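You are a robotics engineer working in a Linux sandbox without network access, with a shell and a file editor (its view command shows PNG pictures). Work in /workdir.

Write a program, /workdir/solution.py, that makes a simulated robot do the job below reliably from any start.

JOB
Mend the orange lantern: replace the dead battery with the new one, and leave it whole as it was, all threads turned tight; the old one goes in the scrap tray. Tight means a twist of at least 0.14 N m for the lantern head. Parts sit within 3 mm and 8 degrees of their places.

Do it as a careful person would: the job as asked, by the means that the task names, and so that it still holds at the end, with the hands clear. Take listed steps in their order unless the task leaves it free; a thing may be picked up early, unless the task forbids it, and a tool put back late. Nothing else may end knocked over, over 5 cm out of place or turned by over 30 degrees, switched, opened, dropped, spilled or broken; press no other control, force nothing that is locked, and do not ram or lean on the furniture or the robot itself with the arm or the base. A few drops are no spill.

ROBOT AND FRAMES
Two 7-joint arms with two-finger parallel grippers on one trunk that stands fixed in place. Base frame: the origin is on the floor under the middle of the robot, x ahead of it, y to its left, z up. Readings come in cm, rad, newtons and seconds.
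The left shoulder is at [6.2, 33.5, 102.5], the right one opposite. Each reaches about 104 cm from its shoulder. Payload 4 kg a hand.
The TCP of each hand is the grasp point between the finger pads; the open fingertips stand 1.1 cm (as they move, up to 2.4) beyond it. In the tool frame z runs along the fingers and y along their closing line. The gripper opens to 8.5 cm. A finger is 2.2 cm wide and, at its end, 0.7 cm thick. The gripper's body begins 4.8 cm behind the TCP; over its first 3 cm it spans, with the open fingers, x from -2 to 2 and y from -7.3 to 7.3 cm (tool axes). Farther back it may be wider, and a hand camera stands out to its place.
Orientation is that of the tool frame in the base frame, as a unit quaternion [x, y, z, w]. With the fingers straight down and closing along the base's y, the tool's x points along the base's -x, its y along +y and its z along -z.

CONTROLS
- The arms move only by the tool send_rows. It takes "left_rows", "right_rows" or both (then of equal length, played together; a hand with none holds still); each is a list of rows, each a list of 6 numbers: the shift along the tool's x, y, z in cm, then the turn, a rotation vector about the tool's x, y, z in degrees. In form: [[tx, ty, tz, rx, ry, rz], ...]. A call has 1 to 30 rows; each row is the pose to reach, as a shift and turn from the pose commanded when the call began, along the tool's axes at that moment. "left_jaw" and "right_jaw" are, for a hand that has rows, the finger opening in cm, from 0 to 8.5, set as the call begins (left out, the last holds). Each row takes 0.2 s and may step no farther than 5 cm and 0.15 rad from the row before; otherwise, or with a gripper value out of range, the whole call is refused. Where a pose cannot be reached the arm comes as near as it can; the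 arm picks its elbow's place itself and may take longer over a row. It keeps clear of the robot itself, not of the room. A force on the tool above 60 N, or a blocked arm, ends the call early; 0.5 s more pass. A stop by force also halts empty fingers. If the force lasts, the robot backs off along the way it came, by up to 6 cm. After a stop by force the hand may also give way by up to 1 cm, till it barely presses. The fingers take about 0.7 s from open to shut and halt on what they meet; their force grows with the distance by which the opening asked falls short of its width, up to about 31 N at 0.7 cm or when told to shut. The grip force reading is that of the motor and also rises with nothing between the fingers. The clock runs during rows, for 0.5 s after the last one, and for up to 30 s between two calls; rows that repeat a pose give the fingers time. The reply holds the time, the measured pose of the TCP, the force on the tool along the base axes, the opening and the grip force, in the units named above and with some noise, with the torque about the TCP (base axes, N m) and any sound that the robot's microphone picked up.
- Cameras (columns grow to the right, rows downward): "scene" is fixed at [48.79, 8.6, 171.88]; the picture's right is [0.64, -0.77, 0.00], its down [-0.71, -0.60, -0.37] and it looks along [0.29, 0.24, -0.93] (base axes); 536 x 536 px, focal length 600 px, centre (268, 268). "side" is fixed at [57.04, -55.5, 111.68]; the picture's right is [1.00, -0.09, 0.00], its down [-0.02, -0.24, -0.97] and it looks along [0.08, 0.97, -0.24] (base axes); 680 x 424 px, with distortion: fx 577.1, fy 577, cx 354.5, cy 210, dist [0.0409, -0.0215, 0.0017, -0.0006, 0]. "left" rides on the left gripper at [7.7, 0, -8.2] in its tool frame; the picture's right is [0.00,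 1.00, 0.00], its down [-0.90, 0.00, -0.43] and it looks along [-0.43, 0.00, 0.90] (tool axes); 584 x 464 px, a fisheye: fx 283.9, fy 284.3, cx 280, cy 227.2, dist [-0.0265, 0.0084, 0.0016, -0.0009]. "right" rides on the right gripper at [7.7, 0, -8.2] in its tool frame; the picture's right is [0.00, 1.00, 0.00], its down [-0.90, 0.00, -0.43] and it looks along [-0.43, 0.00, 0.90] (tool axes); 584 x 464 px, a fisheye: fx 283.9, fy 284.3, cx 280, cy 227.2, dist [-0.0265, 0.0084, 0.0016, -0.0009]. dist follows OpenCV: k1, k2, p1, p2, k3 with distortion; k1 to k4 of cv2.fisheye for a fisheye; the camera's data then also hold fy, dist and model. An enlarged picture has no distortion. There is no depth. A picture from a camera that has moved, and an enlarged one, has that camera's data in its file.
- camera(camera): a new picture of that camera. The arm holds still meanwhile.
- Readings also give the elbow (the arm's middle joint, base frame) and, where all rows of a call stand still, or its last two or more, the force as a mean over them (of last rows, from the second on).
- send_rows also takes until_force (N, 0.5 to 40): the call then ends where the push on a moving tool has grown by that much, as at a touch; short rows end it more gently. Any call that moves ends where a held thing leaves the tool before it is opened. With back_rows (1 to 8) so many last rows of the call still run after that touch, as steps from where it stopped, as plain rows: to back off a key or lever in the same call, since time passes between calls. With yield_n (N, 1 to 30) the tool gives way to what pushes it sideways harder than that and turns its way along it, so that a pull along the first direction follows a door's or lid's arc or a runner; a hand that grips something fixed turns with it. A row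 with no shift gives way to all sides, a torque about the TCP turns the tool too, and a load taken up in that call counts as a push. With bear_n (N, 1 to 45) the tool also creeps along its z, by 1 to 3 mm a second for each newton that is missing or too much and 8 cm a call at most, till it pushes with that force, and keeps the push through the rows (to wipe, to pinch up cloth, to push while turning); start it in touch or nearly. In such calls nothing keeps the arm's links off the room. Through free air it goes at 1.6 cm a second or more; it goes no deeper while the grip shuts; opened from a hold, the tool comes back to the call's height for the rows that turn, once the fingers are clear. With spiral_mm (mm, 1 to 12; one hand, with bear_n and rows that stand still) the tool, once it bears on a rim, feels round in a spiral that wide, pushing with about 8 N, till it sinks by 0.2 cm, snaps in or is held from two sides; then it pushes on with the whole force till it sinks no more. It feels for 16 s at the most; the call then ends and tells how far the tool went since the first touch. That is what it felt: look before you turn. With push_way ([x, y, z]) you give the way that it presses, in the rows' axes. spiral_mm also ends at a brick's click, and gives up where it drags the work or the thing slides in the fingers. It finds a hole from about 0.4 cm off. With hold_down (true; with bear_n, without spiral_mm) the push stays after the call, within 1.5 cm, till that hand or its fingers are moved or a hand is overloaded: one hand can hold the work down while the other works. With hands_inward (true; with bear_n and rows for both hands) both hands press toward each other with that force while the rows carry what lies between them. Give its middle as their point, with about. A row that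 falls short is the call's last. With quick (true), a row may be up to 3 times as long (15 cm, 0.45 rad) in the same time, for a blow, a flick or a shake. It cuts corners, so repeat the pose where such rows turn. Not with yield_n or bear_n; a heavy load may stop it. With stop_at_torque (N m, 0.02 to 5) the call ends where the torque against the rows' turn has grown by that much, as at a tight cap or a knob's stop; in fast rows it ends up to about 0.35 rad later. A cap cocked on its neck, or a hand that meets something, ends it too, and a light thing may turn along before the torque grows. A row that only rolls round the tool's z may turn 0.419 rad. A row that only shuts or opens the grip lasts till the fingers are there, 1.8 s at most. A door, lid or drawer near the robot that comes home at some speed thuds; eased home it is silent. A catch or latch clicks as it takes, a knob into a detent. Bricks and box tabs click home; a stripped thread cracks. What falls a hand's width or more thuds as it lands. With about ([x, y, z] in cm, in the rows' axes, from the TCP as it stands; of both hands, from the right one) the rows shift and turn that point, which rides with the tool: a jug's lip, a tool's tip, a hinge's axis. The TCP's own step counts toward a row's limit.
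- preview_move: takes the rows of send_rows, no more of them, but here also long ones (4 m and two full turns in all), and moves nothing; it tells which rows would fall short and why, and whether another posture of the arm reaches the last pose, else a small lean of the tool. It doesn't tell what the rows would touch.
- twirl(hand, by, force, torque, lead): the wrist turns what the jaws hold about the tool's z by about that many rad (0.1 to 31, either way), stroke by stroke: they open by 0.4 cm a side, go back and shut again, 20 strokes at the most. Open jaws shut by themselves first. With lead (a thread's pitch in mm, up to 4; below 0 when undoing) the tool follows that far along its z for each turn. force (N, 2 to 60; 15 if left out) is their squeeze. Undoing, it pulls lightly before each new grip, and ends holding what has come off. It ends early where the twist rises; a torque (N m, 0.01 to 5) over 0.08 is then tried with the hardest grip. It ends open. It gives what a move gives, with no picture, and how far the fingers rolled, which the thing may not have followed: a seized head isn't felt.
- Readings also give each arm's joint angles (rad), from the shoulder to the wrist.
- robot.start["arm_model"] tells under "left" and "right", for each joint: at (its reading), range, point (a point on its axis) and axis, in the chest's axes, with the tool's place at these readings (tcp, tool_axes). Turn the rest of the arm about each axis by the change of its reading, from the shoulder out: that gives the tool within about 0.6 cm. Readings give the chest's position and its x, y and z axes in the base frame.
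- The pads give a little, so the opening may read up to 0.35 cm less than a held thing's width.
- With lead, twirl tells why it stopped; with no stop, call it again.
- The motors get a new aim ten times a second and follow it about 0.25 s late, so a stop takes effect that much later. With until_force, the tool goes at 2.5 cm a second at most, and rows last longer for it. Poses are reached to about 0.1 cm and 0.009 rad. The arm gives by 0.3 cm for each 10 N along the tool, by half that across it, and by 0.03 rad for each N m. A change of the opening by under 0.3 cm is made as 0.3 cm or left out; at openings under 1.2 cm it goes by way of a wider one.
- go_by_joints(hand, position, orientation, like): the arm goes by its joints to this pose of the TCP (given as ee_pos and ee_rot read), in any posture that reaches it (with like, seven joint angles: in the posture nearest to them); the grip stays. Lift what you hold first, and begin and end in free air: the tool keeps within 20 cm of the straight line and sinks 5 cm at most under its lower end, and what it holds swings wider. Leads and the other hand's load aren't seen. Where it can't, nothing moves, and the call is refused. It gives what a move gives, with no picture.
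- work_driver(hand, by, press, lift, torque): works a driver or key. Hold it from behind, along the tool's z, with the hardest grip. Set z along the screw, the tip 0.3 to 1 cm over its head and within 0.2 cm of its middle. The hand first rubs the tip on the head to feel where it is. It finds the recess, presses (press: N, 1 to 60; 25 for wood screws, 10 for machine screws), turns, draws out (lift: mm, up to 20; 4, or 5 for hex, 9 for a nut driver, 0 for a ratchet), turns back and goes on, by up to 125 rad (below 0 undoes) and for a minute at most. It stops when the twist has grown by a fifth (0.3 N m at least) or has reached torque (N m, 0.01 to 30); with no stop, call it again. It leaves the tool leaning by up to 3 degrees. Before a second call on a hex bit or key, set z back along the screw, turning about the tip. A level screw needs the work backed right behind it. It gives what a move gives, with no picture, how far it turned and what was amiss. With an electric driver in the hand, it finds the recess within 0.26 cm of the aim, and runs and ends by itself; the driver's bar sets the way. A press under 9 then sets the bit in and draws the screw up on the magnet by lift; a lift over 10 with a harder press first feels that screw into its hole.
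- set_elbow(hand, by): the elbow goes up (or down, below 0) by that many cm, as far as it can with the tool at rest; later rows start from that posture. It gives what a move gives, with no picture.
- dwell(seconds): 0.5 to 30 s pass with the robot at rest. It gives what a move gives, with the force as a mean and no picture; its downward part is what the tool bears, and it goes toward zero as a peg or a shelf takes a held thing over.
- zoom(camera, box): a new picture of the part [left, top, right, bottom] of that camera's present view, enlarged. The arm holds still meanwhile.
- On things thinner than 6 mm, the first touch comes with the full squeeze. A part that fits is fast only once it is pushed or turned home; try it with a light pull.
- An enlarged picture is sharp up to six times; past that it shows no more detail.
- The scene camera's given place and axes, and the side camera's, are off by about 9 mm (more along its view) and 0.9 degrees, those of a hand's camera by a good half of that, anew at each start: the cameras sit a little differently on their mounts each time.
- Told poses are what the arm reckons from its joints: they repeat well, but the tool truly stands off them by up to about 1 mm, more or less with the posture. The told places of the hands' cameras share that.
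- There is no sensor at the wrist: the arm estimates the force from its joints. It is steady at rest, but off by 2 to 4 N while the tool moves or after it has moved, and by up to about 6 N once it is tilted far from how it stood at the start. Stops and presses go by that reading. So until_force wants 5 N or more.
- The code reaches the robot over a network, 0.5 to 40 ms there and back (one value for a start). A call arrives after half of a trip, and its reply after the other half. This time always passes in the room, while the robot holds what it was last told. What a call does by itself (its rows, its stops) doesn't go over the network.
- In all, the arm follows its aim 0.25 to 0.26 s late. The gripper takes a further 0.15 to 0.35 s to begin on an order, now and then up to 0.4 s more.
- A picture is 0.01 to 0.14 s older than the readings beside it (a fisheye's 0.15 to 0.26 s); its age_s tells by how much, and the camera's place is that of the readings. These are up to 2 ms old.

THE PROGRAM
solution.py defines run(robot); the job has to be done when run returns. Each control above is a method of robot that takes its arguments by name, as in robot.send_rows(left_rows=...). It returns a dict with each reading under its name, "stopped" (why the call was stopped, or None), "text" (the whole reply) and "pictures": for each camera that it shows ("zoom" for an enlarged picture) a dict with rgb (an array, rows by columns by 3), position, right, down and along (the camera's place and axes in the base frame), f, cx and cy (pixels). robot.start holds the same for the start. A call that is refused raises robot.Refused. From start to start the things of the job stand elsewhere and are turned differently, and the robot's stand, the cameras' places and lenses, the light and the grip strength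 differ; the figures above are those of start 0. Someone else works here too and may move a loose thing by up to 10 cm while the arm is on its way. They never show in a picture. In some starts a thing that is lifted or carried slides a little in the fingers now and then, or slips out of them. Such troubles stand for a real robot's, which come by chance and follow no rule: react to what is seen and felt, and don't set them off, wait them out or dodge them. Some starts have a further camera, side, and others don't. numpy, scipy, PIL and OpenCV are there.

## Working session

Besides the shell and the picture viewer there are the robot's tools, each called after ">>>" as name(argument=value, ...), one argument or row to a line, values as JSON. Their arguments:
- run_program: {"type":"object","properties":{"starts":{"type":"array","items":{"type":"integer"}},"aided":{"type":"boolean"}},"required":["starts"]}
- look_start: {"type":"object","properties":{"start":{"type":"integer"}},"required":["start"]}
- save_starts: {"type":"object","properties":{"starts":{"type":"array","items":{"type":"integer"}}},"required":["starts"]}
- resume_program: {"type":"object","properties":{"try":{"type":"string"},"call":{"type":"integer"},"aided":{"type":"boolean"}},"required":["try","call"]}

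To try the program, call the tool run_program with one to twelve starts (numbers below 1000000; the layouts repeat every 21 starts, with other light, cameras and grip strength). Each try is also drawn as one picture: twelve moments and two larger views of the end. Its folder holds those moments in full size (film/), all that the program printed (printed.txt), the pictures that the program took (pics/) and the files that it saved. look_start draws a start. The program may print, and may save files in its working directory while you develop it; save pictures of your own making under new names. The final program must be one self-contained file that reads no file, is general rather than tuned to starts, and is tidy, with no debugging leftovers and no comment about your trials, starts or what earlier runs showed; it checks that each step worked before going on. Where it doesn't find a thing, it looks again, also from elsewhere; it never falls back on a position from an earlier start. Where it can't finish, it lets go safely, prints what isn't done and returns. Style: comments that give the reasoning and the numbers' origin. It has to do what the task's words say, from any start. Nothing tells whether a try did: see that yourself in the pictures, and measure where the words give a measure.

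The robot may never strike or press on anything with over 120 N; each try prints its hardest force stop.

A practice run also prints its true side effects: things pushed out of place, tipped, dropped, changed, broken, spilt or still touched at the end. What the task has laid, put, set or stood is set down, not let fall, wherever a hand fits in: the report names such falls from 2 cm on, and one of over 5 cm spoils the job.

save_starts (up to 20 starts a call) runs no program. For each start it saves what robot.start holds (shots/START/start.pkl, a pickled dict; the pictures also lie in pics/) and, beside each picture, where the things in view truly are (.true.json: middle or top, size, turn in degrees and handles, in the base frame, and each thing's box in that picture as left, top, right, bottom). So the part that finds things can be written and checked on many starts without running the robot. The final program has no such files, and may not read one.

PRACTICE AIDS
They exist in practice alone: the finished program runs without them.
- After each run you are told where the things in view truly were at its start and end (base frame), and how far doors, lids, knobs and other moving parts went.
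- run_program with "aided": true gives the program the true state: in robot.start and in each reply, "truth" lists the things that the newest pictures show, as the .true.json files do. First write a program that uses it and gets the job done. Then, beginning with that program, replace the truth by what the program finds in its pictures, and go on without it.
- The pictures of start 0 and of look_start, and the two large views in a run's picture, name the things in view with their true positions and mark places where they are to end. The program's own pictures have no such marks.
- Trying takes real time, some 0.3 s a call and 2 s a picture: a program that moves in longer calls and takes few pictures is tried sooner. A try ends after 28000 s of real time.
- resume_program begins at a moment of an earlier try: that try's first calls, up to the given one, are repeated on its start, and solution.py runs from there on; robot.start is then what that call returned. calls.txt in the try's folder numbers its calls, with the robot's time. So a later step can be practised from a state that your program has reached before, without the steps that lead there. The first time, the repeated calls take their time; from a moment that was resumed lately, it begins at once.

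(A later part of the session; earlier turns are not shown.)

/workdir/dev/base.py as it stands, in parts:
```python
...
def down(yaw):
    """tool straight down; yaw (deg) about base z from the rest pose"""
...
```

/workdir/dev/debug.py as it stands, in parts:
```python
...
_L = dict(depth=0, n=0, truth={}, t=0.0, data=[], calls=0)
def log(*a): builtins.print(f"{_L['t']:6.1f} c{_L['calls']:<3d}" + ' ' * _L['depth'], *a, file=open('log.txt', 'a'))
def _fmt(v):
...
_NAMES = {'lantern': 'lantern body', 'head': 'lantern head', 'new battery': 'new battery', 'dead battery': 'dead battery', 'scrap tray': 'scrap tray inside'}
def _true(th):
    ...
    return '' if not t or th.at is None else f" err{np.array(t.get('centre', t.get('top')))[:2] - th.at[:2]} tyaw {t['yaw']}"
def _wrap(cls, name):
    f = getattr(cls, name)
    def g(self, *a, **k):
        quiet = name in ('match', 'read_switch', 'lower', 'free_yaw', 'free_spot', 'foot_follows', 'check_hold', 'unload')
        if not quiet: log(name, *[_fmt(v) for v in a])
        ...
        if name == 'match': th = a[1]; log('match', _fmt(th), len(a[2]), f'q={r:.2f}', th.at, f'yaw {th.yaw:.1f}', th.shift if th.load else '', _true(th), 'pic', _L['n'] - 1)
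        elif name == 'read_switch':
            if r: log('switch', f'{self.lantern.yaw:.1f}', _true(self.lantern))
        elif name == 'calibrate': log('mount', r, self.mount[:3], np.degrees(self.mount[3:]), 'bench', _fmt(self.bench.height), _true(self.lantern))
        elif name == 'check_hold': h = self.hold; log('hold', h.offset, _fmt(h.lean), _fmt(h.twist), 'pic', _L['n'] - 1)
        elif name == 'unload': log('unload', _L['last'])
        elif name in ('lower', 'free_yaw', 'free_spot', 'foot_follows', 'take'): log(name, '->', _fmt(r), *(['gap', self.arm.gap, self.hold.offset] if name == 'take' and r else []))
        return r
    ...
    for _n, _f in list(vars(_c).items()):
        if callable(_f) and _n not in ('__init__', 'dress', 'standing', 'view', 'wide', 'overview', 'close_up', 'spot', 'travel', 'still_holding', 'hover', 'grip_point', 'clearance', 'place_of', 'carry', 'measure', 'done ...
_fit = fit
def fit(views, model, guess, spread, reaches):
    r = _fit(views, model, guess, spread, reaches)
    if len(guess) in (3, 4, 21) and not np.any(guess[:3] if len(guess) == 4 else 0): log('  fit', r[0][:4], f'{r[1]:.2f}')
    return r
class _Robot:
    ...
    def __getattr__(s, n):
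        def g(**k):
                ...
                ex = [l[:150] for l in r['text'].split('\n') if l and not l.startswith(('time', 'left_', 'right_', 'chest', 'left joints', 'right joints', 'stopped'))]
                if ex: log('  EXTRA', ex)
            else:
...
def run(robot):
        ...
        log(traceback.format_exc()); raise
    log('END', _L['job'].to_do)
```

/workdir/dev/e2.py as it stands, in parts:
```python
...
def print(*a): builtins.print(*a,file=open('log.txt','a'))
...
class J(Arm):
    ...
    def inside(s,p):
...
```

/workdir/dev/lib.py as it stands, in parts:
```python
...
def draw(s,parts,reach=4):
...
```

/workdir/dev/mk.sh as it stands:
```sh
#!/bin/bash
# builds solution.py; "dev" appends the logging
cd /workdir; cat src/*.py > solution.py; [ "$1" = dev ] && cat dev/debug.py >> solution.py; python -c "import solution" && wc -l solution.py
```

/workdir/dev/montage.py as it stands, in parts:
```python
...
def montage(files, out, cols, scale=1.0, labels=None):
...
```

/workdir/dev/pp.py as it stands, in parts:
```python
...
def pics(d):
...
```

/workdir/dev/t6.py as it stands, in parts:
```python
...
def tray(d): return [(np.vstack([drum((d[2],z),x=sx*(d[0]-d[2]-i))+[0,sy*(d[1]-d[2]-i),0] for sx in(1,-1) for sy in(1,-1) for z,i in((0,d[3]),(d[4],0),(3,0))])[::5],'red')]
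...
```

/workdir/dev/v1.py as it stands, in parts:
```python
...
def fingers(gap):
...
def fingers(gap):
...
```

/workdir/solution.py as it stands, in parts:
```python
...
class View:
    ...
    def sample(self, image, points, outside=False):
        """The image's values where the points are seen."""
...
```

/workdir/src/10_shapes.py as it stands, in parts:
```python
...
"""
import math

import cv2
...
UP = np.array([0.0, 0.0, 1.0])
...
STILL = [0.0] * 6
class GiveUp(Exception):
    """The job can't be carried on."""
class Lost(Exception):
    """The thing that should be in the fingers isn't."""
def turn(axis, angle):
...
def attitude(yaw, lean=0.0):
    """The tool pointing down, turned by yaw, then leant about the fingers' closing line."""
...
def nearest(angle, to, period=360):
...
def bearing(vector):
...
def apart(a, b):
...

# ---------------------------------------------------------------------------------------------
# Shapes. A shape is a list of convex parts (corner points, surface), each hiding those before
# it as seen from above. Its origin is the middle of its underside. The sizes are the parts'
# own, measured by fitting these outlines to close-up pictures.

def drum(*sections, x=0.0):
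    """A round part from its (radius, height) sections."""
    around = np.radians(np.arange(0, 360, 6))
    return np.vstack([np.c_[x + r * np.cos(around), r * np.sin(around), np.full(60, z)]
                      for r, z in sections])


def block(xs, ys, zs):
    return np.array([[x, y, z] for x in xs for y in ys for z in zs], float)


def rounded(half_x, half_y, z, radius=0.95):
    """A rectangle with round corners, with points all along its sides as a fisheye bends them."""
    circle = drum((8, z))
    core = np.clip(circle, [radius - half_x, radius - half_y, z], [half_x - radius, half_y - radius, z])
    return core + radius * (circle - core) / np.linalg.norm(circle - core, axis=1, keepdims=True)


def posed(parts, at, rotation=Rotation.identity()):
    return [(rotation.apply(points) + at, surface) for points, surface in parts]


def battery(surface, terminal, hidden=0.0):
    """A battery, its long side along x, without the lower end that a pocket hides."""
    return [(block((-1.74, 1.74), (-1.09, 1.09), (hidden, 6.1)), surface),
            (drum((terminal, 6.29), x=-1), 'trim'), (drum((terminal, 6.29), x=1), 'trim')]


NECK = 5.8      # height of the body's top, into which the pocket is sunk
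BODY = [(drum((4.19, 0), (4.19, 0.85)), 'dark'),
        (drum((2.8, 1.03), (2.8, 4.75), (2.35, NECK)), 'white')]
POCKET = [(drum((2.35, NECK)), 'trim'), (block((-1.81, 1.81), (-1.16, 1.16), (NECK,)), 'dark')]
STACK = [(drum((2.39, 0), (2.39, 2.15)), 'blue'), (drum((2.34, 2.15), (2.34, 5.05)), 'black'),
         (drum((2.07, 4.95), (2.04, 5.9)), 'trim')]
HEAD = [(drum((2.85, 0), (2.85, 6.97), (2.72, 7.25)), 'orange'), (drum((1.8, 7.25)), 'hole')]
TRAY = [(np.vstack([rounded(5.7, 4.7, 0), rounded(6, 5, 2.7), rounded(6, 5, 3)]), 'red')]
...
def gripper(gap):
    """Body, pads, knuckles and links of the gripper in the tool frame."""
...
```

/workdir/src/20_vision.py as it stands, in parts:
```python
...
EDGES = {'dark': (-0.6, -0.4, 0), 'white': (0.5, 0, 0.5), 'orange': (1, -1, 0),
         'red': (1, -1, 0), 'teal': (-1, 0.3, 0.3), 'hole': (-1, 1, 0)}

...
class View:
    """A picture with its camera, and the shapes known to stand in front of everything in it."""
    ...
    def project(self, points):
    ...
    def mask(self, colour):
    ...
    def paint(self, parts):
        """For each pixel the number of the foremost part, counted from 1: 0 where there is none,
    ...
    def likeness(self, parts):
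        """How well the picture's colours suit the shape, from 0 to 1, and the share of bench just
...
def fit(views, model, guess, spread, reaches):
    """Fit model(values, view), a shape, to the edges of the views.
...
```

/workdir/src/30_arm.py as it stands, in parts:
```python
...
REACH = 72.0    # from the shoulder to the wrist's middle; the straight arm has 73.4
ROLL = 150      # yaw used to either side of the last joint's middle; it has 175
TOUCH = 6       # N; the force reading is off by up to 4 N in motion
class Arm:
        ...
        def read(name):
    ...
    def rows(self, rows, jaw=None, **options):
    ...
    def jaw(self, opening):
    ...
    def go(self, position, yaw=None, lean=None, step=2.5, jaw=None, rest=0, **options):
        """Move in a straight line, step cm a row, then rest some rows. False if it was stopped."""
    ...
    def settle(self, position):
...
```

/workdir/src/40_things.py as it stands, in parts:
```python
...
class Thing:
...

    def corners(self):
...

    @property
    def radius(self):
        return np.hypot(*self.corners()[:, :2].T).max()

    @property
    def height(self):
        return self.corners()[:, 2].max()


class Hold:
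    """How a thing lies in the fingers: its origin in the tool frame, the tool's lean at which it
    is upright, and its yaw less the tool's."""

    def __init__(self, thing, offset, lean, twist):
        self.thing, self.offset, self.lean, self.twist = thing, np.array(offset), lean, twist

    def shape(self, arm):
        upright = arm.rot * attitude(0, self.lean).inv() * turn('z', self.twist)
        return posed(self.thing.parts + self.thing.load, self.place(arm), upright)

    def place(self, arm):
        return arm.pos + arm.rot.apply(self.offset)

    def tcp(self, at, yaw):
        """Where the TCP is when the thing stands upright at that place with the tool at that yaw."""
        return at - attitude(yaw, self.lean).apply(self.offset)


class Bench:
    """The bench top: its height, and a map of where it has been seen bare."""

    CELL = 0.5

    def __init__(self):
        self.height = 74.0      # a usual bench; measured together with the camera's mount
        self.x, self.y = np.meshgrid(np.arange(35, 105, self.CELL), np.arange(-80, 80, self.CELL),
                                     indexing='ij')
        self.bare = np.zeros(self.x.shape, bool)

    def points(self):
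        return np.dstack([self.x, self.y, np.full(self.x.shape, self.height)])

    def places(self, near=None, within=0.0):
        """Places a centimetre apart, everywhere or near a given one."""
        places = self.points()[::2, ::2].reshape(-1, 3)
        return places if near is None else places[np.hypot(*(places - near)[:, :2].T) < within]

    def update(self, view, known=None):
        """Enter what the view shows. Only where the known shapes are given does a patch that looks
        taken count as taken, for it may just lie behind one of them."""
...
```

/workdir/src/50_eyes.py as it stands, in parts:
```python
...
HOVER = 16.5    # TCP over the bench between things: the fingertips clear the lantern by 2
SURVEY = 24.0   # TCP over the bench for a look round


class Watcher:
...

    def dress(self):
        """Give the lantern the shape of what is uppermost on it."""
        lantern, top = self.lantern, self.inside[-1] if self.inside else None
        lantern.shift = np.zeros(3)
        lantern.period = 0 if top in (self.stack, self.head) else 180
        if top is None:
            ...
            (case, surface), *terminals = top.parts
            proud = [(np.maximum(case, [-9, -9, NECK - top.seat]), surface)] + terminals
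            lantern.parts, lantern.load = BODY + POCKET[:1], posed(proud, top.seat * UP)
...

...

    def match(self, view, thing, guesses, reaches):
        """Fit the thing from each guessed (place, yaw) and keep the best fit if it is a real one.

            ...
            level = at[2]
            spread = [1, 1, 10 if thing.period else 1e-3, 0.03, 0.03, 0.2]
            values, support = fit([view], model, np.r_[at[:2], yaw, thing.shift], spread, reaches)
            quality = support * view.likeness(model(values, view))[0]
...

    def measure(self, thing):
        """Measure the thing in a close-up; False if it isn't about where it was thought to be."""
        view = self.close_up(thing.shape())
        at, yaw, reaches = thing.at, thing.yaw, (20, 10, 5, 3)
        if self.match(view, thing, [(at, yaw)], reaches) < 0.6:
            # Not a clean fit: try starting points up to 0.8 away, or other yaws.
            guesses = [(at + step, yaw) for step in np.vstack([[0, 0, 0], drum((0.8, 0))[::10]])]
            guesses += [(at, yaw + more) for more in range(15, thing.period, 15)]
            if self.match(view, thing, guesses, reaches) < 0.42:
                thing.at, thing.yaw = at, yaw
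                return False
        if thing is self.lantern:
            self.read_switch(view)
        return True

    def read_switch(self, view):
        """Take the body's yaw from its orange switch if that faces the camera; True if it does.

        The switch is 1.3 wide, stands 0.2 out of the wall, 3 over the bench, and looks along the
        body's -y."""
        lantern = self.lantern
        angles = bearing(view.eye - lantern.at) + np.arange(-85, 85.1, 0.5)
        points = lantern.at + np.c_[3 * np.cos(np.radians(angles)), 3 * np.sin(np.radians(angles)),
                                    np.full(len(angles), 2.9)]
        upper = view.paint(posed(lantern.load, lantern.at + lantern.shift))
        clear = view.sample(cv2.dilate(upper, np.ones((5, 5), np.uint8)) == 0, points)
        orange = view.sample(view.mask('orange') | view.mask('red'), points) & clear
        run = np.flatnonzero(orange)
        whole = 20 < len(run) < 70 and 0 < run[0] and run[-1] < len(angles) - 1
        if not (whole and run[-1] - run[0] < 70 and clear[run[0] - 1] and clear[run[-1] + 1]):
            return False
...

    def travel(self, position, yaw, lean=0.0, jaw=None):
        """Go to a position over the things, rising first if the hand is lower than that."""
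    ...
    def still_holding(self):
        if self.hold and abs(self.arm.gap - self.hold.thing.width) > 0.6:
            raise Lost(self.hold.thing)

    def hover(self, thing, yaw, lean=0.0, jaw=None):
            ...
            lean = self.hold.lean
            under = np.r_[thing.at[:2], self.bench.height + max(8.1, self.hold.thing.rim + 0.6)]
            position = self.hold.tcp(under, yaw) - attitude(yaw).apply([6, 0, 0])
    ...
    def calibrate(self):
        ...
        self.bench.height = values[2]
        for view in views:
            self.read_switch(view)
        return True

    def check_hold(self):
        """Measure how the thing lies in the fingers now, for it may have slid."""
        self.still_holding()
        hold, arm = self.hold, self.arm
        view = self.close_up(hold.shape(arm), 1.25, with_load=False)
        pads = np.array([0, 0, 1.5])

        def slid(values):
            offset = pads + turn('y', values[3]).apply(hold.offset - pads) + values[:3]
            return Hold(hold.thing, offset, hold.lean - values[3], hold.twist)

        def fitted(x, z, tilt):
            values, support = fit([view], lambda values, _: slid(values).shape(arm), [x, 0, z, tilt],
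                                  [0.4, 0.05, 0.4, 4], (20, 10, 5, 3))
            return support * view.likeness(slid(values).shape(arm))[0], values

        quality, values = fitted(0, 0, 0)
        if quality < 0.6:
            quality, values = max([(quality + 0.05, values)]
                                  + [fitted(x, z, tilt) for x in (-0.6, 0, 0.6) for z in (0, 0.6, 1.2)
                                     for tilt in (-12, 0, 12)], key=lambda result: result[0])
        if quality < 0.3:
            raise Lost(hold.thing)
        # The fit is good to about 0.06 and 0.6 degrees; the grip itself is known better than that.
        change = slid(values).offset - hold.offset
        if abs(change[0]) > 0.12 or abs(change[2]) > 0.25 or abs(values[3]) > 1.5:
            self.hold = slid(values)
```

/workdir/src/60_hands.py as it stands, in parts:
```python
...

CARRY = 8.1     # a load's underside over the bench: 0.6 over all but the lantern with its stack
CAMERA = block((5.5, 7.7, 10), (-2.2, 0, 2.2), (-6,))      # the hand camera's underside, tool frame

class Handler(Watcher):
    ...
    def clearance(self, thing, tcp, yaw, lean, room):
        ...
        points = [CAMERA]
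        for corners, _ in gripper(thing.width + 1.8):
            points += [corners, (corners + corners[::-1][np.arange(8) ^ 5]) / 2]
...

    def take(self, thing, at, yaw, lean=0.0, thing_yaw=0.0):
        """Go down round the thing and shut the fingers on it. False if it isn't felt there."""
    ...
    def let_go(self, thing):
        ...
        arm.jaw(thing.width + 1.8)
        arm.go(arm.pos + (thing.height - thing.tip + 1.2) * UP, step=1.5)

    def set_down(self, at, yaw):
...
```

```bash
cd /workdir; cat > dev/t10.py <<'E'
from lib import *
from pp import pics
import re
ims=[]
for d,n in (('020_start1000',23),('020_start1003',23),('020_start1019',23),('020_start1001',7),('020_start1003',7),('020_start1009',21)):
    p,(pos,rot,gap),mount,gain,truth=pics(d)[n]
    ls=[l for l in open(f'/workdir/runs/{d}/log.txt') if l.strip().endswith(f'pic {n}') and ('new batt' in l or n==21)]
    m=re.search(r'\[(.*?)\] yaw (\S+)',ls[-1]); at=np.array(m[1].split(),float); yaw=float(m[2])
    v=View(p,gain,mount,posed(gripper(gap),pos,rot)); th=Thing('n',battery('teal',.29) if n!=21 else TRAY,180)
    sh=th.shape(at,yaw); val,s=fit([v],lambda x,_:th.shape(np.r_[x[:2],at[2]],x[2]),[*at[:2],yaw],[.3,.3,3],(3,))
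    print(d,n,'support',round(s,2),'like',v.likeness(sh))
    im=draw(v,sh); px=v.project(np.vstack([q for q,_ in sh])); c=px.mean(0).astype(int); h=int(np.ptp(px,axis=0).max()*.7)
    im=im[max(0,c[1]-h):c[1]+h,max(0,c[0]-h):c[0]+h]; ims.append(cv2.resize(im,(400,400)))
montage(ims,'/workdir/dev/m1.png',3)
E
cd dev; python t10.py
```

```text
020_start1000 23 support 0.54 like (np.float64(0.8338474689624354), np.float64(0.9692830647462379))
020_start1003 23 support 0.5 like (np.float64(0.7978806408849902), np.float64(0.7116514084048496))
020_start1019 23 support 0.53 like (np.float64(0.8082460732949832), np.float64(0.9622441734451102))
020_start1001 7 support 0.5 like (np.float64(0.8017910447565286), np.float64(0.8839824465167306))
020_start1003 7 support 0.54 like (np.float64(0.8481012658008943), np.float64(0.9353587588881707))
020_start1009 21 support 0.93 like (np.float64(0.9182278065793876), np.float64(0.8091864753765415))
```

View /workdir/dev/m1.png

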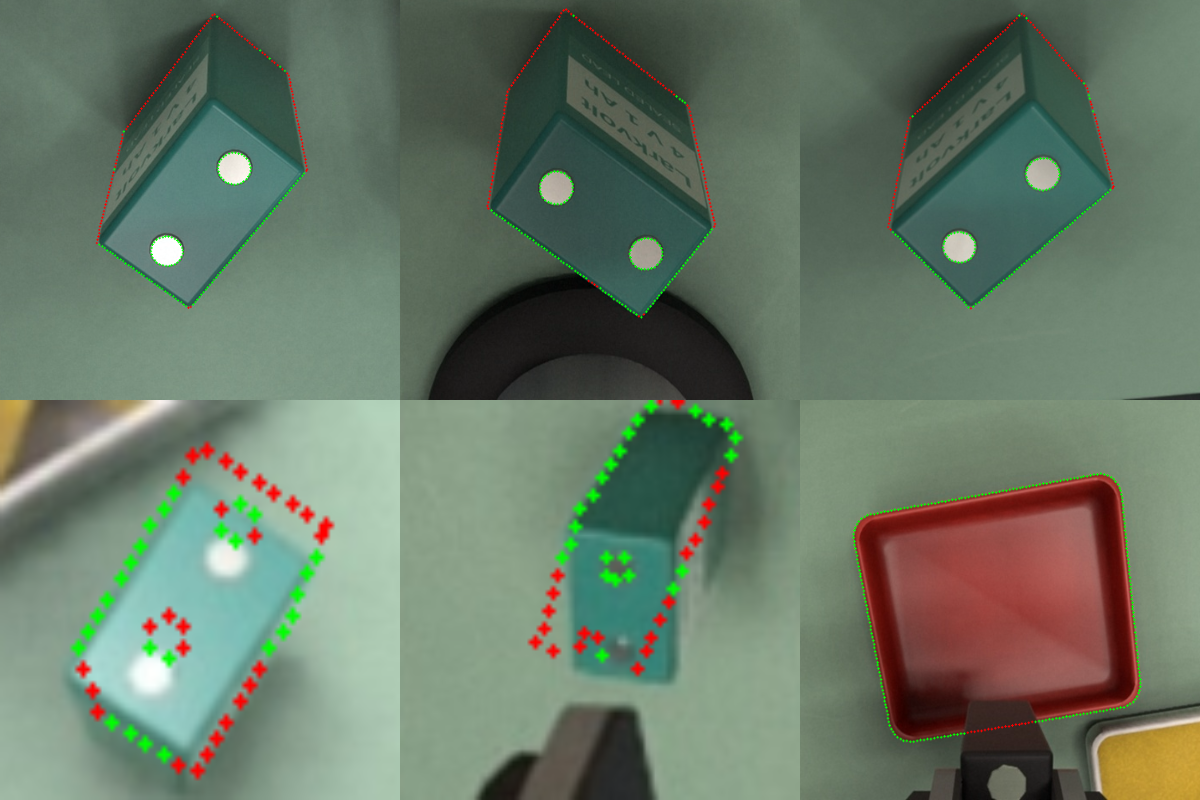

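```bash
cd /workdir; cat > dev/t11.py <<'E'
from lib import *
from pp import pics
import re
D=[]
for d in sorted(glob.glob('/workdir/runs/02[0]*'))+sorted(glob.glob('/workdir/runs/019*')):
    P=None; seen=set()
    for l in open(d+'/log.txt'):
        m=re.search(r'match new batt 1 q=0\.[4-9]. \[(.*?)\] yaw (\S+).*pic (\d+)',l)
        if m and m[3] not in seen:
            seen.add(m[3]); P=P or pics(d.split('/')[-1]); D.append((P[int(m[3])],np.array(m[1].split(),float),float(m[2])))
th=Thing('n',battery('teal',.29),180); rng=np.random.default_rng(0)
for mix in ((-1,.3,.3),None,(-1,0,0),(-1,-.3,.3),(-1.3,0,.3)):
    if mix: EDGES['teal']=mix
    else: EDGES.pop('teal')
    R=[]
    for (p,(pos,rot,gap),mount,gain,truth),at,yaw in D:
        v=View(p,gain,mount,posed(gripper(gap),pos,rot))
        val,s=fit([v],lambda x,_:th.shape(np.r_[x[:2],at[2]],x[2]),np.r_[at[:2],yaw]+rng.normal(size=3)*[.15,.15,3],[1,1,10],(20,10,5,3))
        R.append((s,apart(val,at),abs(val[2]-yaw)))
    R=np.array(R); print(mix,len(R),np.percentile(R[:,0],[0,10,50]),R[:,1:].mean(0),R[:,1:].max(0))
E
cd dev; python t11.py
```

```text
(-1, 0.3, 0.3) 24 [0.53 0.54 0.75] [0.   0.05] [0.01 0.14]
None 24 [0.37 0.63 0.8 ] [0.02 0.09] [0.45 0.24]
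(-1, 0, 0) 24 [0.52 0.58 0.75] [0.01 0.09] [0.01 0.24]
(-1, -0.3, 0.3) 24 [0.3  0.42 0.64] [0.07 0.32] [0.54 5.38]
(-1.3, 0, 0.3) 24 [0.12 0.57 0.77] [0.03 0.08] [0.65 0.23]
```

```bash
cd /workdir/dev; sed -i 's/for mix in .*/for mix in ((-1.5,.4,.4),(-2,.5,.5),(-1.6,.3,.2)):/' t11.py; python t11.py
```

```text
(-1.5, 0.4, 0.4) 24 [0.56 0.63 0.79] [0.   0.07] [0.01 0.16]
(-2, 0.5, 0.5) 24 [0.35 0.62 0.8 ] [0.03 0.07] [0.53 0.16]
(-1.6, 0.3, 0.2) 24 [0.54 0.61 0.79] [0.01 0.08] [0.02 0.19]
```

```bash
cd /workdir; cp -r src dev/src_v1; python - <<'E'
import re
def sub(f,a,b,n=1):
    s=open(f).read(); assert s.count(a)>=1,(f,a); open(f,'w').write(s.replace(a,b) if n==0 else s.replace(a,b,n))
sub('src/20_vision.py',"'teal': (-1, 0.3, 0.3)","'teal': (-1.5, 0.4, 0.4)")
sub('src/10_shapes.py','''(drum((2.34, 2.15), (2.34, 5.05)), 'black'),
         (drum((2.07, 4.95), (2.04, 5.9)), 'trim')]''','''(drum((2.34, 2.15), (2.34, 5.05)), 'black'),
         (drum((2.07, 4.95), (2.04, 5.9)), 'trim')]''')
s=open('src/40_things.py').read()
a=s.index('class Hold:'); b=s.index('class Bench:')
s=s[:a]+'''class Hold:
    """How a thing lies in the fingers.

    offset is its origin in the tool frame, lean the tool's lean at which it is upright, twist its
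    yaw less the tool's, and gap the fingers' opening on it. slide is how it has moved since it
    was taken: a shift, and a tilt about the line between the pads."""

    PADS = np.array([0, 0, 1.5])

    def __init__(self, thing, at, arm, lean=0.0, twist=0.0):
        self.thing, self.twist, self.gap = thing, twist, arm.gap
        self.taken = arm.rot.inv().apply(at - arm.pos) * [1, 0, 1], lean    # the fingers centre it
        self.slide = np.zeros(4)
        self.misfit = None      # the slide that the camera sees before there is any

    def pose(self, slide):
        offset, lean = self.taken
        return self.PADS + turn('y', slide[3]).apply(offset - self.PADS) + slide[:3], lean - slide[3]

    @property
    def offset(self):
        return self.pose(self.slide)[0]

    @property
    def lean(self):
        return self.pose(self.slide)[1]

    def shape(self, arm, slide=None):
        offset, lean = self.pose(self.slide if slide is None else slide)
        upright = arm.rot * attitude(0, lean).inv() * turn('z', self.twist)
        return posed(self.thing.parts + self.thing.load, arm.pos + arm.rot.apply(offset), upright)

    def place(self, arm):
        return arm.pos + arm.rot.apply(self.offset)

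    def tcp(self, at, yaw):
        """Where the TCP is when the thing stands upright at that place, the tool at that yaw."""
        return at - attitude(yaw, self.lean).apply(self.offset)


'''+s[b:]
s=s.replace('''    @property
    def height(self):
        return self.corners()[:, 2].max()
''','''    @property
    def height(self):
        return self.corners()[:, 2].max()

    @property
    def carried(self):
        """Its underside over the bench while it is carried: 1.5 over the open lantern with its
        battery, which is taller than all else, or over the rim that it has to pass."""
        return max(7.5, self.rim) + 1.5
''')
open('src/40_things.py','w').write(s)

f='src/50_eyes.py'
sub(f,'''    def dress(self):
        """Give the lantern the shape of what is uppermost on it."""
        lantern, top = self.lantern, self.inside[-1] if self.inside else None
        lantern.shift = np.zeros(3)
''','''    def dress(self, rise=0.0):
        """Give the lantern the shape of what is uppermost on it, that much over its seat."""
        lantern, top = self.lantern, self.inside[-1] if self.inside else None
        lantern.shift = rise * UP
''')
sub(f,"NECK - top.seat]","NECK - top.seat - rise]")
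sub(f,'''            spread = [1, 1, 10 if thing.period else 1e-3, 0.03, 0.03, 0.2]
''','''            play = 0.03 if thing.shift[2] < 1 else 0.4      # a load that is only perched may be off
            spread = [1, 1, 10 if thing.period else 1e-3, play, play, 0.2]
''')
sub(f,"reaches) < 0.42:\n                thing.at, thing.yaw = at, yaw","reaches) < 0.4:\n                thing.at, thing.yaw, thing.shift = at, yaw, shift")
sub(f,"at, yaw, reaches = thing.at, thing.yaw, (20, 10, 5, 3)","at, yaw, shift = thing.at, thing.yaw, thing.shift")
s=open(f).read()
a=s.index("    def measure("); b=s.index("    def read_switch")
s=s[:a]+s[a:b].replace("reaches)","FINE)")+s[b:]
s=s.replace("SURVEY = 24.0   # TCP over the bench for a look round\n","SURVEY = 24.0   # TCP over the bench for a look round\nFINE = (20, 10, 5, 3)   # the reaches of a fit in a close-up, where a millimetre is some 6 px\n")
s=s.replace('''        if self.hold and abs(self.arm.gap - self.hold.thing.width) > 0.6:
            raise Lost(self.hold.thing)
''','''        """If the cap slips out, the fingers close on the reflector, which is 0.1 narrower."""
        hold = self.hold
        if hold and self.arm.gap < hold.gap - (0.08 if hold.thing is self.stack else 0.5):
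            raise Lost(f'the {hold.thing.name} has slipped from the fingers')
''')
s=s.replace("self.bench.height + max(8.1, self.hold.thing.rim + 0.6)]","self.bench.height + self.hold.thing.carried]")
a=s.index("    def check_hold(")
s=s[:a]+'''    def check_hold(self):
        """Measure how the thing lies in the fingers, for it may slide.

        The first look, before the thing is lifted, tells the fit's own error with that grip."""
        self.still_holding()
        hold, arm = self.hold, self.arm
        view = self.close_up(hold.shape(arm), 1.3, with_load=False)

        def fitted(guess):
            slide, support = fit([view], lambda slide, _: hold.shape(arm, slide), guess,
                                 [0.4, 0.05, 0.4, 4], FINE)
            return support * view.likeness(hold.shape(arm, slide))[0], slide

        quality, slide = fitted(hold.slide)
        if hold.misfit is None:
            hold.misfit = slide if quality > 0.5 else np.zeros(4)
            return
        if quality < 0.6:
            others = [fitted(hold.slide + [x, 0, z, tilt]) for x in (-0.6, 0, 0.6)
                      for z in (0, 0.6, 1.2) for tilt in (-12, 0, 12)]
            quality, slide = max([(quality + 0.05, slide)] + others, key=lambda result: result[0])
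        if quality < 0.3:
            raise Lost(f"the {hold.thing.name} isn't to be seen in the fingers")
        if (np.abs(slide - hold.misfit - hold.slide) > [0.1, 0.2, 0.2, 2]).any():   # beyond the noise
            hold.slide = slide - hold.misfit

    def body_offset(self, rises=(0,)):
        """How far the body is from where it was measured, going by what the load leaves visible
        of it; None if it isn't about there."""
        at = self.lantern.at
        view = self.close_up(posed(BODY, at))
        offset, support = max((fit([view], lambda offset, _: posed(BODY, at + offset), rise * UP,
                                   [0.2, 0.2, 0.3], (12, 6, 3)) for rise in rises),
                              key=lambda result: result[1])
        return offset if support > 0.5 else None

    def in_tray(self):
        """Whether the dead battery is in the tray, lying or standing: a dark patch within the red."""
        self.find(self.tray, lambda: self.arm.outward(self.tray.at))
        view = self.close_up(self.tray.shape())
        floor = view.paint(posed([(rounded(5.2, 4.2, 0.4), None)], self.tray.at,
                                 turn('z', self.tray.yaw))) == 1
        # The battery's smallest face covers 9 % of the floor.
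        return (view.mask('dark') & ~view.mask('red'))[floor].mean() > 0.04

    def locate(self, thing):
        """Find a thing that has dropped: in its place on the lantern, perched on it, or else on
        the bench."""
        lantern = self.lantern
        below = [other for other in self.inside if other is not thing]
        self.hover(lantern, self.arm.outward(lantern.at))
        view = self.close_up(posed(BODY, lantern.at) + thing.shape(lantern.at + thing.rim * UP))
        at, yaw = lantern.at, lantern.yaw

        def quality(case):
            self.inside, lantern.at, lantern.yaw = case[0], at, yaw
            self.dress(case[1])
            return self.match(view, lantern, [(at, yaw)], FINE)

        quality(max([(below, 0), (below + [thing], TRAVEL if thing is self.head else 0),
                     (below + [thing], thing.rim - thing.seat)], key=quality))
        if thing not in self.inside and not self.search(thing):
            raise GiveUp(f"the {thing.name} has dropped and isn't to be seen standing on the bench")
'''
open(f,'w').write(s)
sub('src/10_shapes.py',"NECK = 5.8      # height of the body's top, into which the pocket is sunk\n","NECK = 5.8      # height of the body's top, into which the pocket is sunk\nTRAVEL = 0.6    # of the head on its thread: three turns of 2 mm\n")

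f='src/60_hands.py'
s=open(f).read()
s=s.replace("CARRY = 8.1     # a load's underside over the bench: 0.6 over all but the lantern with its stack\n","")
a=s.index("    def take(")
s=s[:a]+'''    def take(self, thing, yaw, lean):
        """Go down round the thing and shut the fingers on it. False if it isn't felt there."""
        arm = self.arm
        at, thing_yaw = self.place_of(thing)
        tcp = self.grip_point(thing, at, yaw, lean)
        if apart(tcp, arm.pos) > 0.2:
            arm.go(np.r_[tcp[:2], arm.pos[2]], yaw, lean)
        if arm.go(tcp, yaw, lean, step=0.5, rest=1, until_force=TOUCH + 3):
            arm.settle(tcp)
            arm.jaw(0)
            if abs(arm.gap - thing.width) < 0.4:
                # The fingers square a battery, and leave a round thing turned as it is.
                twist = nearest(0, thing_yaw - yaw, thing.period) if thing.period else thing_yaw - yaw
                self.hold = Hold(thing, at, arm, lean, twist)
                self.check_hold()
                return True
        self.let_go(thing)
        return False

    def grip(self, thing, choose_yaw, lean=0.0):
        """Find the thing, on the lantern or on the bench, and grip it. It is measured once more
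        from just over it, as it may have been moved while the hand was on its way."""
        arm, opening = self.arm, thing.width + SPARE
        for _ in range(5):
            base = self.lantern if thing in self.inside else thing
            self.find(base, choose_yaw, opening)
            yaw = choose_yaw()
            tcp = self.grip_point(thing, self.place_of(thing)[0], yaw, lean)
            if base is thing and not lean and arm.stretch(tcp + 2 * UP) > REACH + 0.3:
                self.bring_near(thing)
                continue
            arm.go(arm.within_reach(np.r_[tcp[:2], arm.pos[2]], yaw, lean), yaw, lean, jaw=opening)
            arm.go(tcp + (thing.height - thing.tip + 1) * UP, yaw, lean, rest=2)
            if self.measure(base) and self.take(thing, yaw, lean):
                return
        raise GiveUp(f"the {thing.name} couldn't be gripped")

    def pick(self, thing, wish=None, lean=0.0):
        """Grip the thing with the tool's yaw as near to the wish as there is room, and lift it."""
        def choose_yaw():
            at, yaw = self.place_of(thing)
            aim = self.arm.outward(at) if wish is None else wish
            return self.free_yaw(thing, at, nearest(yaw, aim, thing.period) if thing.period else aim, lean)

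        self.grip(thing, choose_yaw, lean)
        self.lift()

    def bring_near(self, thing):
        """Move a thing that the upright hand can't reach to a nearer place, with the hand leaning."""
        arm = self.arm
        yaw = arm.outward(thing.at)
        if thing.period:
            yaw = nearest(thing.yaw, yaw, thing.period)
        lean = min(range(10, 46), key=lambda lean: max(REACH - 1, arm.stretch(
            self.grip_point(thing, thing.at, yaw, lean) + 3 * UP, yaw, lean)))
        self.pick(thing, yaw, lean)
        self.park()

    def lift(self):
        """Raise the load clear of the lantern and of the other things, and see that it came along."""
        arm, thing = self.arm, self.hold.thing
        top = arm.pos + (self.bench.height + thing.carried - self.hold.place(arm)[2]) * UP
        if thing in self.inside:
            self.inside.remove(thing)
            thing.at = self.lantern.at
            self.dress()
            arm.go(top - 0.9 * UP, step=0.5)
        else:
            arm.go(arm.pos + UP, step=0.5)
        self.still_holding()
        arm.go(arm.within_reach(top, arm.yaw, arm.lean), step=1.5, rest=2)
        self.check_hold()

    def carry(self, at, yaw):
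        """Bring the load, upright and at its height, over that place."""
        arm = self.arm
        tcp = self.hold.tcp(np.r_[at[:2], self.bench.height + self.hold.thing.carried], yaw)
        arm.go(arm.within_reach(tcp, yaw, self.hold.lean), yaw, self.hold.lean, 1.5, rest=2)
        self.check_hold()

    def descend(self, at, yaw):
        """Bring the load down to that place in the air. False if it touches something first."""
        free = self.arm.go(self.hold.tcp(at, yaw), yaw, self.hold.lean, 0.5, rest=1, until_force=TOUCH + 3)
        self.check_hold()
        return free

    def lower(self, at, yaw):
        """Lower the load till it bears, at most 0.8 under that place; returns its height over it."""
        self.arm.go(self.hold.tcp(at - 0.8 * UP, yaw), yaw, self.hold.lean, 0.25, until_force=TOUCH)
        self.still_holding()
        return self.hold.place(self.arm)[2] - at[2]

    def let_go(self, thing):
        """Open the fingers and draw them up off the thing."""
        arm, self.hold = self.arm, None
        arm.jaw(thing.width + SPARE)
        arm.go(arm.within_reach(arm.pos + (thing.height - thing.tip + 1.2) * UP, arm.yaw, arm.lean)
               if arm.stretch(arm.pos, arm.yaw, arm.lean) > REACH + 2 else
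               arm.pos + (thing.height - thing.tip + 1.2) * UP, step=1.5)

    def set_down(self, at, yaw):
        """Stand the load at that place. False, and still holding it, if something is in the way."""
        thing = self.hold.thing
        self.carry(at, yaw)
        # A touch is tried twice, for once may be the reading's noise.
        if (not self.descend(at + 1.2 * UP, yaw) and not self.descend(at + 1.2 * UP, yaw)
                or self.lower(at, yaw) > 0.5 and self.lower(at, yaw) > 0.5):
            self.lift()
            return False
        thing.at = np.r_[self.hold.place(self.arm)[:2], at[2]]
        thing.yaw = self.arm.yaw + self.hold.twist
        self.let_go(thing)
        return True

    def park(self):
        """Stand the load on a bare part of the bench."""
        thing = self.hold.thing
        for _ in range(3):
            at = self.free_spot(thing, self.arm.pos)
            if self.set_down(at, self.free_yaw(thing, at, self.arm.yaw, self.hold.lean)):
                return
            self.bench.bare &= np.hypot(self.bench.x - at[0], self.bench.y - at[1]) > thing.radius
        raise GiveUp(f"the {thing.name} couldn't be set down")

    def fit_in(self, choose_yaw, rise=0.0, slack=0.7):
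        """Put the load on the lantern, where it comes to rest rise over its seat, and keep hold.

        There is only half a millimetre of play and no chamfer, so where the load stays more than
        slack too high it has caught on a rim, and is felt in with a small spiral."""
        arm, lantern, thing = self.arm, self.lantern, self.hold.thing
        for _ in range(4):
            self.find(lantern, choose_yaw)
            yaw, seat = choose_yaw(), lantern.at + (thing.seat + rise) * UP
            over = lantern.at + (thing.rim + 0.6) * UP
            self.carry(over, yaw)
            self.descend(over, yaw)
            offset = self.body_offset()
            if offset is not None and np.linalg.norm(offset) < 0.5:
                arm.go(self.hold.tcp(over, yaw), yaw, self.hold.lean)
                arm.settle(self.hold.tcp(over, yaw))
                short = self.lower(seat, yaw)
                for _ in range(2):      # the head may catch on the stack first and then on the neck
                    if short > slack:
                        arm.rows([STILL] * 3, bear_n=9, spiral_mm=3,
                                 push_way=arm.rot.inv().apply(-UP).tolist())
                        self.still_holding()
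                        short = self.hold.place(arm)[2] - seat[2]
                    if short > slack:
                        short = self.lower(np.r_[self.hold.place(arm)[:2], seat[2]], yaw)
                if -0.6 < short <= slack:
                    self.inside.append(thing)
                    self.dress(rise)
                    return
            arm.go(self.hold.tcp(np.r_[self.hold.place(arm)[:2], over[2]], arm.yaw), step=0.5)
        raise GiveUp(f"the {thing.name} won't go into its place")

    def put_down_here(self):
        """Lower whatever is between the fingers straight down till it bears, and let go."""
        arm, thing = self.arm, self.hold.thing
        if arm.gap > 1.5 and thing not in self.inside:
            lowest = self.grip_point(thing, self.bench.height * UP, arm.yaw, arm.lean)[2] - 0.3
            arm.go(np.r_[arm.pos[:2], lowest], step=0.4, until_force=TOUCH)
        thing.at = np.r_[arm.pos[:2], self.bench.height]
        self.let_go(thing)
'''
s=s.replace('''        arm.go(arm.within_reach(arm.pos + (thing.height - thing.tip + 1.2) * UP, arm.yaw, arm.lean)
               if arm.stretch(arm.pos, arm.yaw, arm.lean) > REACH + 2 else
               arm.pos + (thing.height - thing.tip + 1.2) * UP, step=1.5)
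''','''        arm.go(arm.pos + (thing.height - thing.tip + 1.2) * UP, step=1.5)
''')
s=s.replace("thing.width + 1.8","thing.width + SPARE").replace("CAMERA = block","SPARE = 1.8     # by how much the fingers open wider than a thing\nCAMERA = block")
open(f,'w').write(s)

open('src/70_job.py','w').write('''

# ---------------------------------------------------------------------------------------------
# The job

THREAD = 1080   # the head's turn from where it rests on the thread to its stop
# The foot slips on the bench at 0.018 N m for each newton that presses it down. So 20 N hold the
# body against more than twice the 0.14 N m asked, and 10 N against the running thread.
FIRM, LIGHT = 20, 10


class Job(Handler):
    """The steps of the repair. Each can be begun again after its thing has slipped."""

    def __init__(self, robot):
        super().__init__(robot)
        self.undone = 0.0       # how far the head has been turned back from its stop
        self.keyed = 0.0        # the stack's yaw is kept such that it fits a battery of the same yaw
        self.to_do = [('taking the head off', self.head, self.take_head_off),
                      ('taking the stack off', self.stack, self.take_stack_off),
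                      ('putting the dead battery in the scrap tray', self.dead, self.scrap),
                      ('putting the new battery in', self.new, self.put_battery_in),
                      ('putting the stack back', self.stack, self.put_stack_on),
                      ('screwing the head on tight', self.head, self.screw_head_on)]

    def stroke(self, by, press):
        """Turn the gripped head by that yaw, pressing the foot on the bench meanwhile."""
        arm = self.arm
        arm.rows([STILL] * 5, bear_n=press)
        yaw = arm.yaw
        arm.roll(yaw + by, 9.5, bear_n=press)
        self.undone += arm.yaw - yaw
        self.lantern.shift[2] = TRAVEL * np.clip(self.undone / THREAD, 0, 1)
        self.unload(press)

    def unload(self, press):
        """The arm gives 0.03 cm a newton and would spring down when the fingers open."""
        self.arm.rows([[0, 0, -0.1 - 0.025 * press, 0, 0, 0]])

    def regrip(self, yaw):
        """Open round the head, roll to that yaw, measure the lantern and grip the head again."""
        arm, head = self.arm, self.head
        self.hold = None
        arm.jaw(head.width + SPARE)
        arm.roll(yaw, 19)
        if self.measure(self.lantern):
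            at = self.place_of(head)[0]
            arm.go(self.grip_point(head, at, yaw), yaw, 0, 0.5)
            arm.jaw(0)
            if abs(arm.gap - head.width) < 0.4:
                self.hold = Hold(head, at, arm)
                return
        self.let_go(head)
        self.grip(head, lambda: yaw)

    def comes_off(self):
        """Lift the head by 2 cm and see whether the body stays down; if not, set it down again."""
        arm = self.arm
        level = arm.pos
        arm.go(level + 2 * UP, step=0.4, rest=3)
        self.still_holding()
        offset = self.body_offset((0, 0.8, 1.6, 2))
        if offset is not None and offset[2] < 0.5:
            return True
        arm.go(level, step=0.3, until_force=TOUCH + 3)
        return False

    def take_head_off(self):
        """Turn the head off its thread in strokes as long as the wrist allows, and park it.

        A stroke more than the thread's length makes up for fingers that slip on the tight head."""
        arm, head, lantern = self.arm, self.head, self.lantern
        if head not in self.inside:
            self.pick(head)
            return self.park()
        start, sweep = arm.outward(lantern.at) - ROLL, 285
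        self.grip(head, lambda: start)
        for _ in range(10):
            if self.undone < THREAD + sweep or not self.comes_off():
                self.stroke(sweep, FIRM if self.undone < sweep / 2 else LIGHT)
                self.regrip(start if self.undone < THREAD + sweep else start + sweep / 2)
            else:
                self.lift()
                return self.park()
        raise GiveUp("the head doesn't come off its thread")
''')
E
```

```text
(no output)
```

```bash
cd /workdir; python - <<'E'
s=open('src/70_job.py').read()
a=s.index("        for _ in range(10):\n            if self.undone <")
s=s[:a]+'''        for _ in range(10):
            self.stroke(sweep, FIRM if self.undone < sweep / 2 else LIGHT)
            if self.undone > THREAD + sweep and self.comes_off():
                self.lift()
                return self.park()
            self.regrip(start)
        raise GiveUp("the head doesn't come off its thread")

    def take_stack_off(self):
        """Park the stack. It is round outside, so the yaw of the pocket under it is noted from the
        battery that it uncovers."""
        arm, mounted = self.arm, self.stack in self.inside
        self.pick(self.stack)
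        if mounted:
            yaw = arm.yaw
            self.find(self.lantern, lambda: yaw)
            self.hold.twist = self.lantern.yaw - yaw
        self.park()

    def scrap(self):
        """Stand the dead battery in the tray. The hand leans outward, which brings the tray into
        reach and keeps the camera away from what stands behind it."""
        arm, tray, dead = self.arm, self.tray, self.dead

        def outward():
            return arm.outward(tray.at)

        for _ in range(4):
            if self.in_tray():
                return
            top = tray.at + (dead.carried + 7) * UP
            lean = min(range(15, 46), key=lambda lean: max(REACH - 1, arm.stretch(top, outward(), lean)))
            self.pick(dead, lean=lean)
            self.find(tray, outward)
            inward = (arm.shoulder - tray.at) * [1, 1, 0] / apart(arm.shoulder, tray.at)
            place = tray.at + inward + 0.4 * UP     # on its floor
            far = arm.stretch(self.hold.tcp(place + 5 * UP, outward()), outward(), self.hold.lean) > REACH
            if far or not self.set_down(place, outward()):
                self.park()
        raise GiveUp("the dead battery couldn't be stood in the tray")

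    def seated(self, thing):
        return thing in self.inside and self.lantern.shift[2] < 1

    def put_on(self, thing, wish, choose_yaw):
        """Put the thing in its place on the lantern, and see that it sits right down."""
        for _ in range(3):
            if self.seated(thing):
                return
            self.pick(thing, wish)
            self.fit_in(choose_yaw)
            self.let_go(thing)
            self.locate(thing)
        if not self.seated(thing):
            raise GiveUp(f"the {thing.name} doesn't stay in its place")

    def put_battery_in(self):
        arm, lantern = self.arm, self.lantern
        self.put_on(self.new, None,
                    lambda: nearest(lantern.yaw - self.hold.twist, arm.outward(lantern.at), 180))

    def put_stack_on(self):
        """The stack is gripped so that it fits with the wrist near the middle of its range."""
        arm, lantern, stack = self.arm, self.lantern, self.stack
        wish = nearest(stack.yaw - lantern.yaw + arm.outward(lantern.at), arm.outward(stack.at))
        self.put_on(stack, wish,
                    lambda: nearest(lantern.yaw - self.hold.twist, arm.outward(lantern.at), 180))

    def screw_head_on(self):
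        """Run the head down to 40 degrees short of its stop, tighten it and see that it is down."""
        arm, head, lantern = self.arm, self.head, self.lantern

        def start():
            return arm.outward(lantern.at) + ROLL - 10

        if self.seated(head):
            self.grip(head, start)
        else:
            self.pick(head)
            self.fit_in(start, TRAVEL, 0.2)     # caught on the neck's rim it is only 0.35 too high
        self.undone = THREAD
        for count in range(4):
            if count:
                self.regrip(start())
            self.stroke(-(THREAD - 40) / 4, LIGHT)
        self.tighten()
        self.let_go(head)
        self.find(lantern, lambda: arm.yaw)
        if lantern.shift[2] > TRAVEL / 2:
            raise GiveUp('the head is tight but not right down')

    def tighten(self):
        """Turn on in small steps under the firm press until the body is seen to turn along.

        The switch shows that. It is on one of the battery's wide sides."""
        arm, lantern = self.arm, self.lantern
        switch = lantern.yaw - 90
        for attempt in range(12):
            # The camera's bearing is the tool's yaw + 180; it begins 40 before the switch.
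            middle = arm.outward(lantern.at)
            self.regrip(min(middle + np.arange(-120, 161, 5),
                            key=lambda yaw: abs(nearest(switch + 220, yaw) - yaw)))
            arm.rows([STILL] * 6, bear_n=FIRM)
            seen = self.switch_bearing()
            if seen is None:
                switch += 90 if attempt % 2 else 180
            while seen is not None and arm.yaw > middle - 155:
                switch, yaw = seen, arm.yaw
                arm.rows([STILL] * 2 + [[0, 0, 0, 0, 0, by] for by in (2, 4, 6, 8, 8, 8)], bear_n=FIRM)
                seen = self.switch_bearing()
                if seen is not None and nearest(switch - seen, 0) > 4.5:    # it reads to 1.5 degrees
                    return self.unload(FIRM)
                if arm.yaw > yaw - 4:
                    break
            self.unload(FIRM)
        raise GiveUp("the head doesn't come tight")

    def work(self):
        self.begin()
        slips = 0
        while self.to_do:
            _, thing, step = self.to_do[0]
            try:
                step()
                self.to_do.pop(0)
            except Lost as loss:
                print(f'Looking again: {loss}.')
                slips += 1
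                if slips > 8:
                    raise GiveUp('things keep slipping') from loss
                self.put_down_here()
                if thing is not self.dead or not self.in_tray():
                    self.locate(thing)

    def withdraw(self):
        """Set down what is still held and raise the hand clear."""
        if self.hold and self.hold.thing not in self.inside:
            with contextlib.suppress(GiveUp, Lost):
                self.park()
        if self.hold:
            self.put_down_here()
        if self.arm:
            self.travel(np.r_[self.arm.pos[:2], self.bench.height + SURVEY], self.arm.yaw)


def run(robot):
    job = Job(robot)
    try:
        job.work()
    except (GiveUp, robot.Refused) as trouble:
        print(f'Stopped: {trouble}. Not done: {", ".join(name for name, _, _ in job.to_do)}.')
    job.withdraw()
'''
s=s.replace("        self.keyed = 0.0        # the stack's yaw is kept such that it fits a battery of the same yaw\n","")
open('src/70_job.py','w').write(s)
def sub(f,a,b):
    s=open(f).read(); assert s.count(a)==1,(f,a,s.count(a)); open(f,'w').write(s.replace(a,b))
sub('src/10_shapes.py','import math\n','import contextlib\nimport math\n')
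f='src/50_eyes.py'
s=open(f).read()
a=s.index("    def measure("); b=s.index("    def travel(")
s=s[:a]+'''    def measure(self, thing):
        """Measure the thing in a close-up; False if it isn't about where it was thought to be."""
        view = self.close_up(thing.shape())
        at, yaw, shift = thing.at, thing.yaw, thing.shift
        guesses = [(at, yaw + more) for more in range(0, thing.period or 1, 20)]
        if self.match(view, thing, guesses, FINE) > 0.6:
            return True
        # Not a clean fit: try starting points 0.8 away as well.
        if self.match(view, thing, guesses + [(at + step, yaw) for step in drum((0.8, 0))[::10]], FINE) > 0.4:
            return True
        thing.at, thing.yaw, thing.shift = at, yaw, shift
        return False

    def switch_bearing(self):
        """The bearing of the body's orange switch from its axis; None unless it is wholly in view.

        The switch is 1.3 wide, which is 25 degrees, and stands 0.2 out of the wall, 3 up."""
        at = self.lantern.at
        view = self.close_up(posed(BODY, at))
        angles = bearing(view.eye - at) + np.arange(-75, 75.1, 0.5)
        points = at + np.c_[3 * np.cos(np.radians(angles)), 3 * np.sin(np.radians(angles)),
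                            np.full(len(angles), 2.9)]
        clear = view.sample(cv2.dilate(view.hidden, np.ones((7, 7), np.uint8)) == 0, points)
        run = np.flatnonzero(view.sample(view.mask('orange') | view.mask('red'), points) & clear)
        clear[[0, -1]] = False
        if len(run) > 20 and np.ptp(run) < 75 and clear[max(0, run[0] - 1):run[-1] + 2].all():
            return angles[run].mean()
        return None

'''+s[b:]
s=s.replace('''        for view in views:
            self.read_switch(view)
''','')
a=s.index("    def locate(")
s=s[:a]+'''    def locate(self, thing):
        """See where a thing is that has been let go or has dropped: in its place on the lantern,
        perched on the rim over that, or else on the bench."""
        lantern = self.lantern
        below = [other for other in self.inside if other is not thing]
        cases = [(below + [thing], TRAVEL if thing is self.head else 0), (below, 0),
                 (below + [thing], thing.rim - thing.seat)]

        def assume(case):
            self.inside, lantern.at, lantern.yaw = case[0], at, yaw
            self.dress(case[1])

        def quality(case):
            assume(case)
            return self.match(view, lantern, [(at, yaw)], FINE)

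        for case in cases:
            at, yaw = lantern.at, lantern.yaw
            self.hover(lantern, self.arm.outward(at))
            view = self.close_up(posed(BODY, at) + thing.shape(at + thing.rim * UP))
            if quality(max(cases, key=quality)) > 0.4:
                break
            assume(case)
            self.search(lantern)
        else:
            raise GiveUp("the lantern can't be made out")
        if thing not in self.inside and not self.search(thing):
            raise GiveUp(f"the {thing.name} has dropped and isn't to be seen standing on the bench")
'''
open(f,'w').write(s)

f='dev/debug.py'
s=open(f).read()
s=s.replace("('match', 'read_switch', 'lower', 'free_yaw', 'free_spot', 'foot_follows', 'check_hold', 'unload')","('match', 'switch_bearing', 'lower', 'free_yaw', 'free_spot', 'comes_off', 'check_hold', 'unload', 'body_offset', 'descend', 'in_tray')")
s=s.replace('''        elif name == 'read_switch':
            if r: log('switch', f'{self.lantern.yaw:.1f}', _true(self.lantern))
''','''        elif name == 'switch_bearing': log('switch', _fmt(r), 'yaw', _fmt(self.arm.yaw), _true(self.lantern), 'pic', _L['n'] - 1)
''')
s=s.replace("h = self.hold; log('hold', h.offset, _fmt(h.lean), _fmt(h.twist), 'pic', _L['n'] - 1)","h = self.hold; log('hold', 'SLID' if h.slide.any() else '', h.slide if h.slide.any() else '', 'seen', _L['fit'][0] - h.misfit, _fmt(_L['fit'][1]), 'misfit', h.misfit, 'gap', self.arm.gap, _held(self), 'pic', _L['n'] - 1)")
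s=s.replace("('lower', 'free_yaw', 'free_spot', 'foot_follows', 'take')","('lower', 'free_spot', 'comes_off', 'take', 'body_offset', 'in_tray') or name == 'descend' and not r")
s=s.replace("'carry', 'measure', 'done', 'work'","'measure', 'seated', 'work'")
s=s.replace("    if len(guess) in (3, 4, 21) and not np.any(guess[:3] if len(guess) == 4 else 0): log('  fit', r[0][:4], f'{r[1]:.2f}')","    if len(guess) in (3, 21): log('  fit', r[0][:4], f'{r[1]:.2f}')\n    if len(guess) == 4 and np.all(guess == _L['job'].hold.slide): _L['fit'] = r")
s=s.replace("def _wrap(","""def _held(j):
    t = _L['truth'].get(_NAMES.get(j.hold.thing.name, 'contact cap'))
    h = {'head': 3.62, 'new battery': 3.1, 'dead battery': 3.1}.get(j.hold.thing.name, 1.1)
    return '' if not t else f"T{np.array(t['centre']) - h * UP - j.hold.place(j.arm)}"
def _wrap(""")
s=s.replace("log('END', _L['job'].to_do)","log('END', len(_L['job'].to_do))")
s=s.replace("if ex: log","ex = [l for l in ex if not l.startswith('stops so far')]\n                if ex: log")
open(f,'w').write(s)
E
dev/mk.sh dev; cat > dev/sum.sh <<'E'
#!/bin/bash
# one-line digest of the unusual events of a batch
for d in /workdir/runs/$1_*; do echo -n "${d##*start}: "; grep -E "SLID|search|!!|STOP|heard|lower -> (0\.[2-9]|[1-9]|-0\.[3-9])|take -> False|comes_off -> False|descend|bring_near|body_offset -> None|Trace|END" $d/log.txt | sed 1d | sed -E 's/ seen .*(pic)/ \1/; s/STOP stopped in row . \(\w+ hand\): (.{45}).*/STOP \1/' | awk '{$1=int($1);$2=""};1' | tr -s ' ' | tr '\n' '|' | cut -c1-${2:-700}; echo; done
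E
chmod +x dev/sum.sh; python -m pyflakes solution.py 2>/dev/null | head
```

```text
1400 solution.py
```

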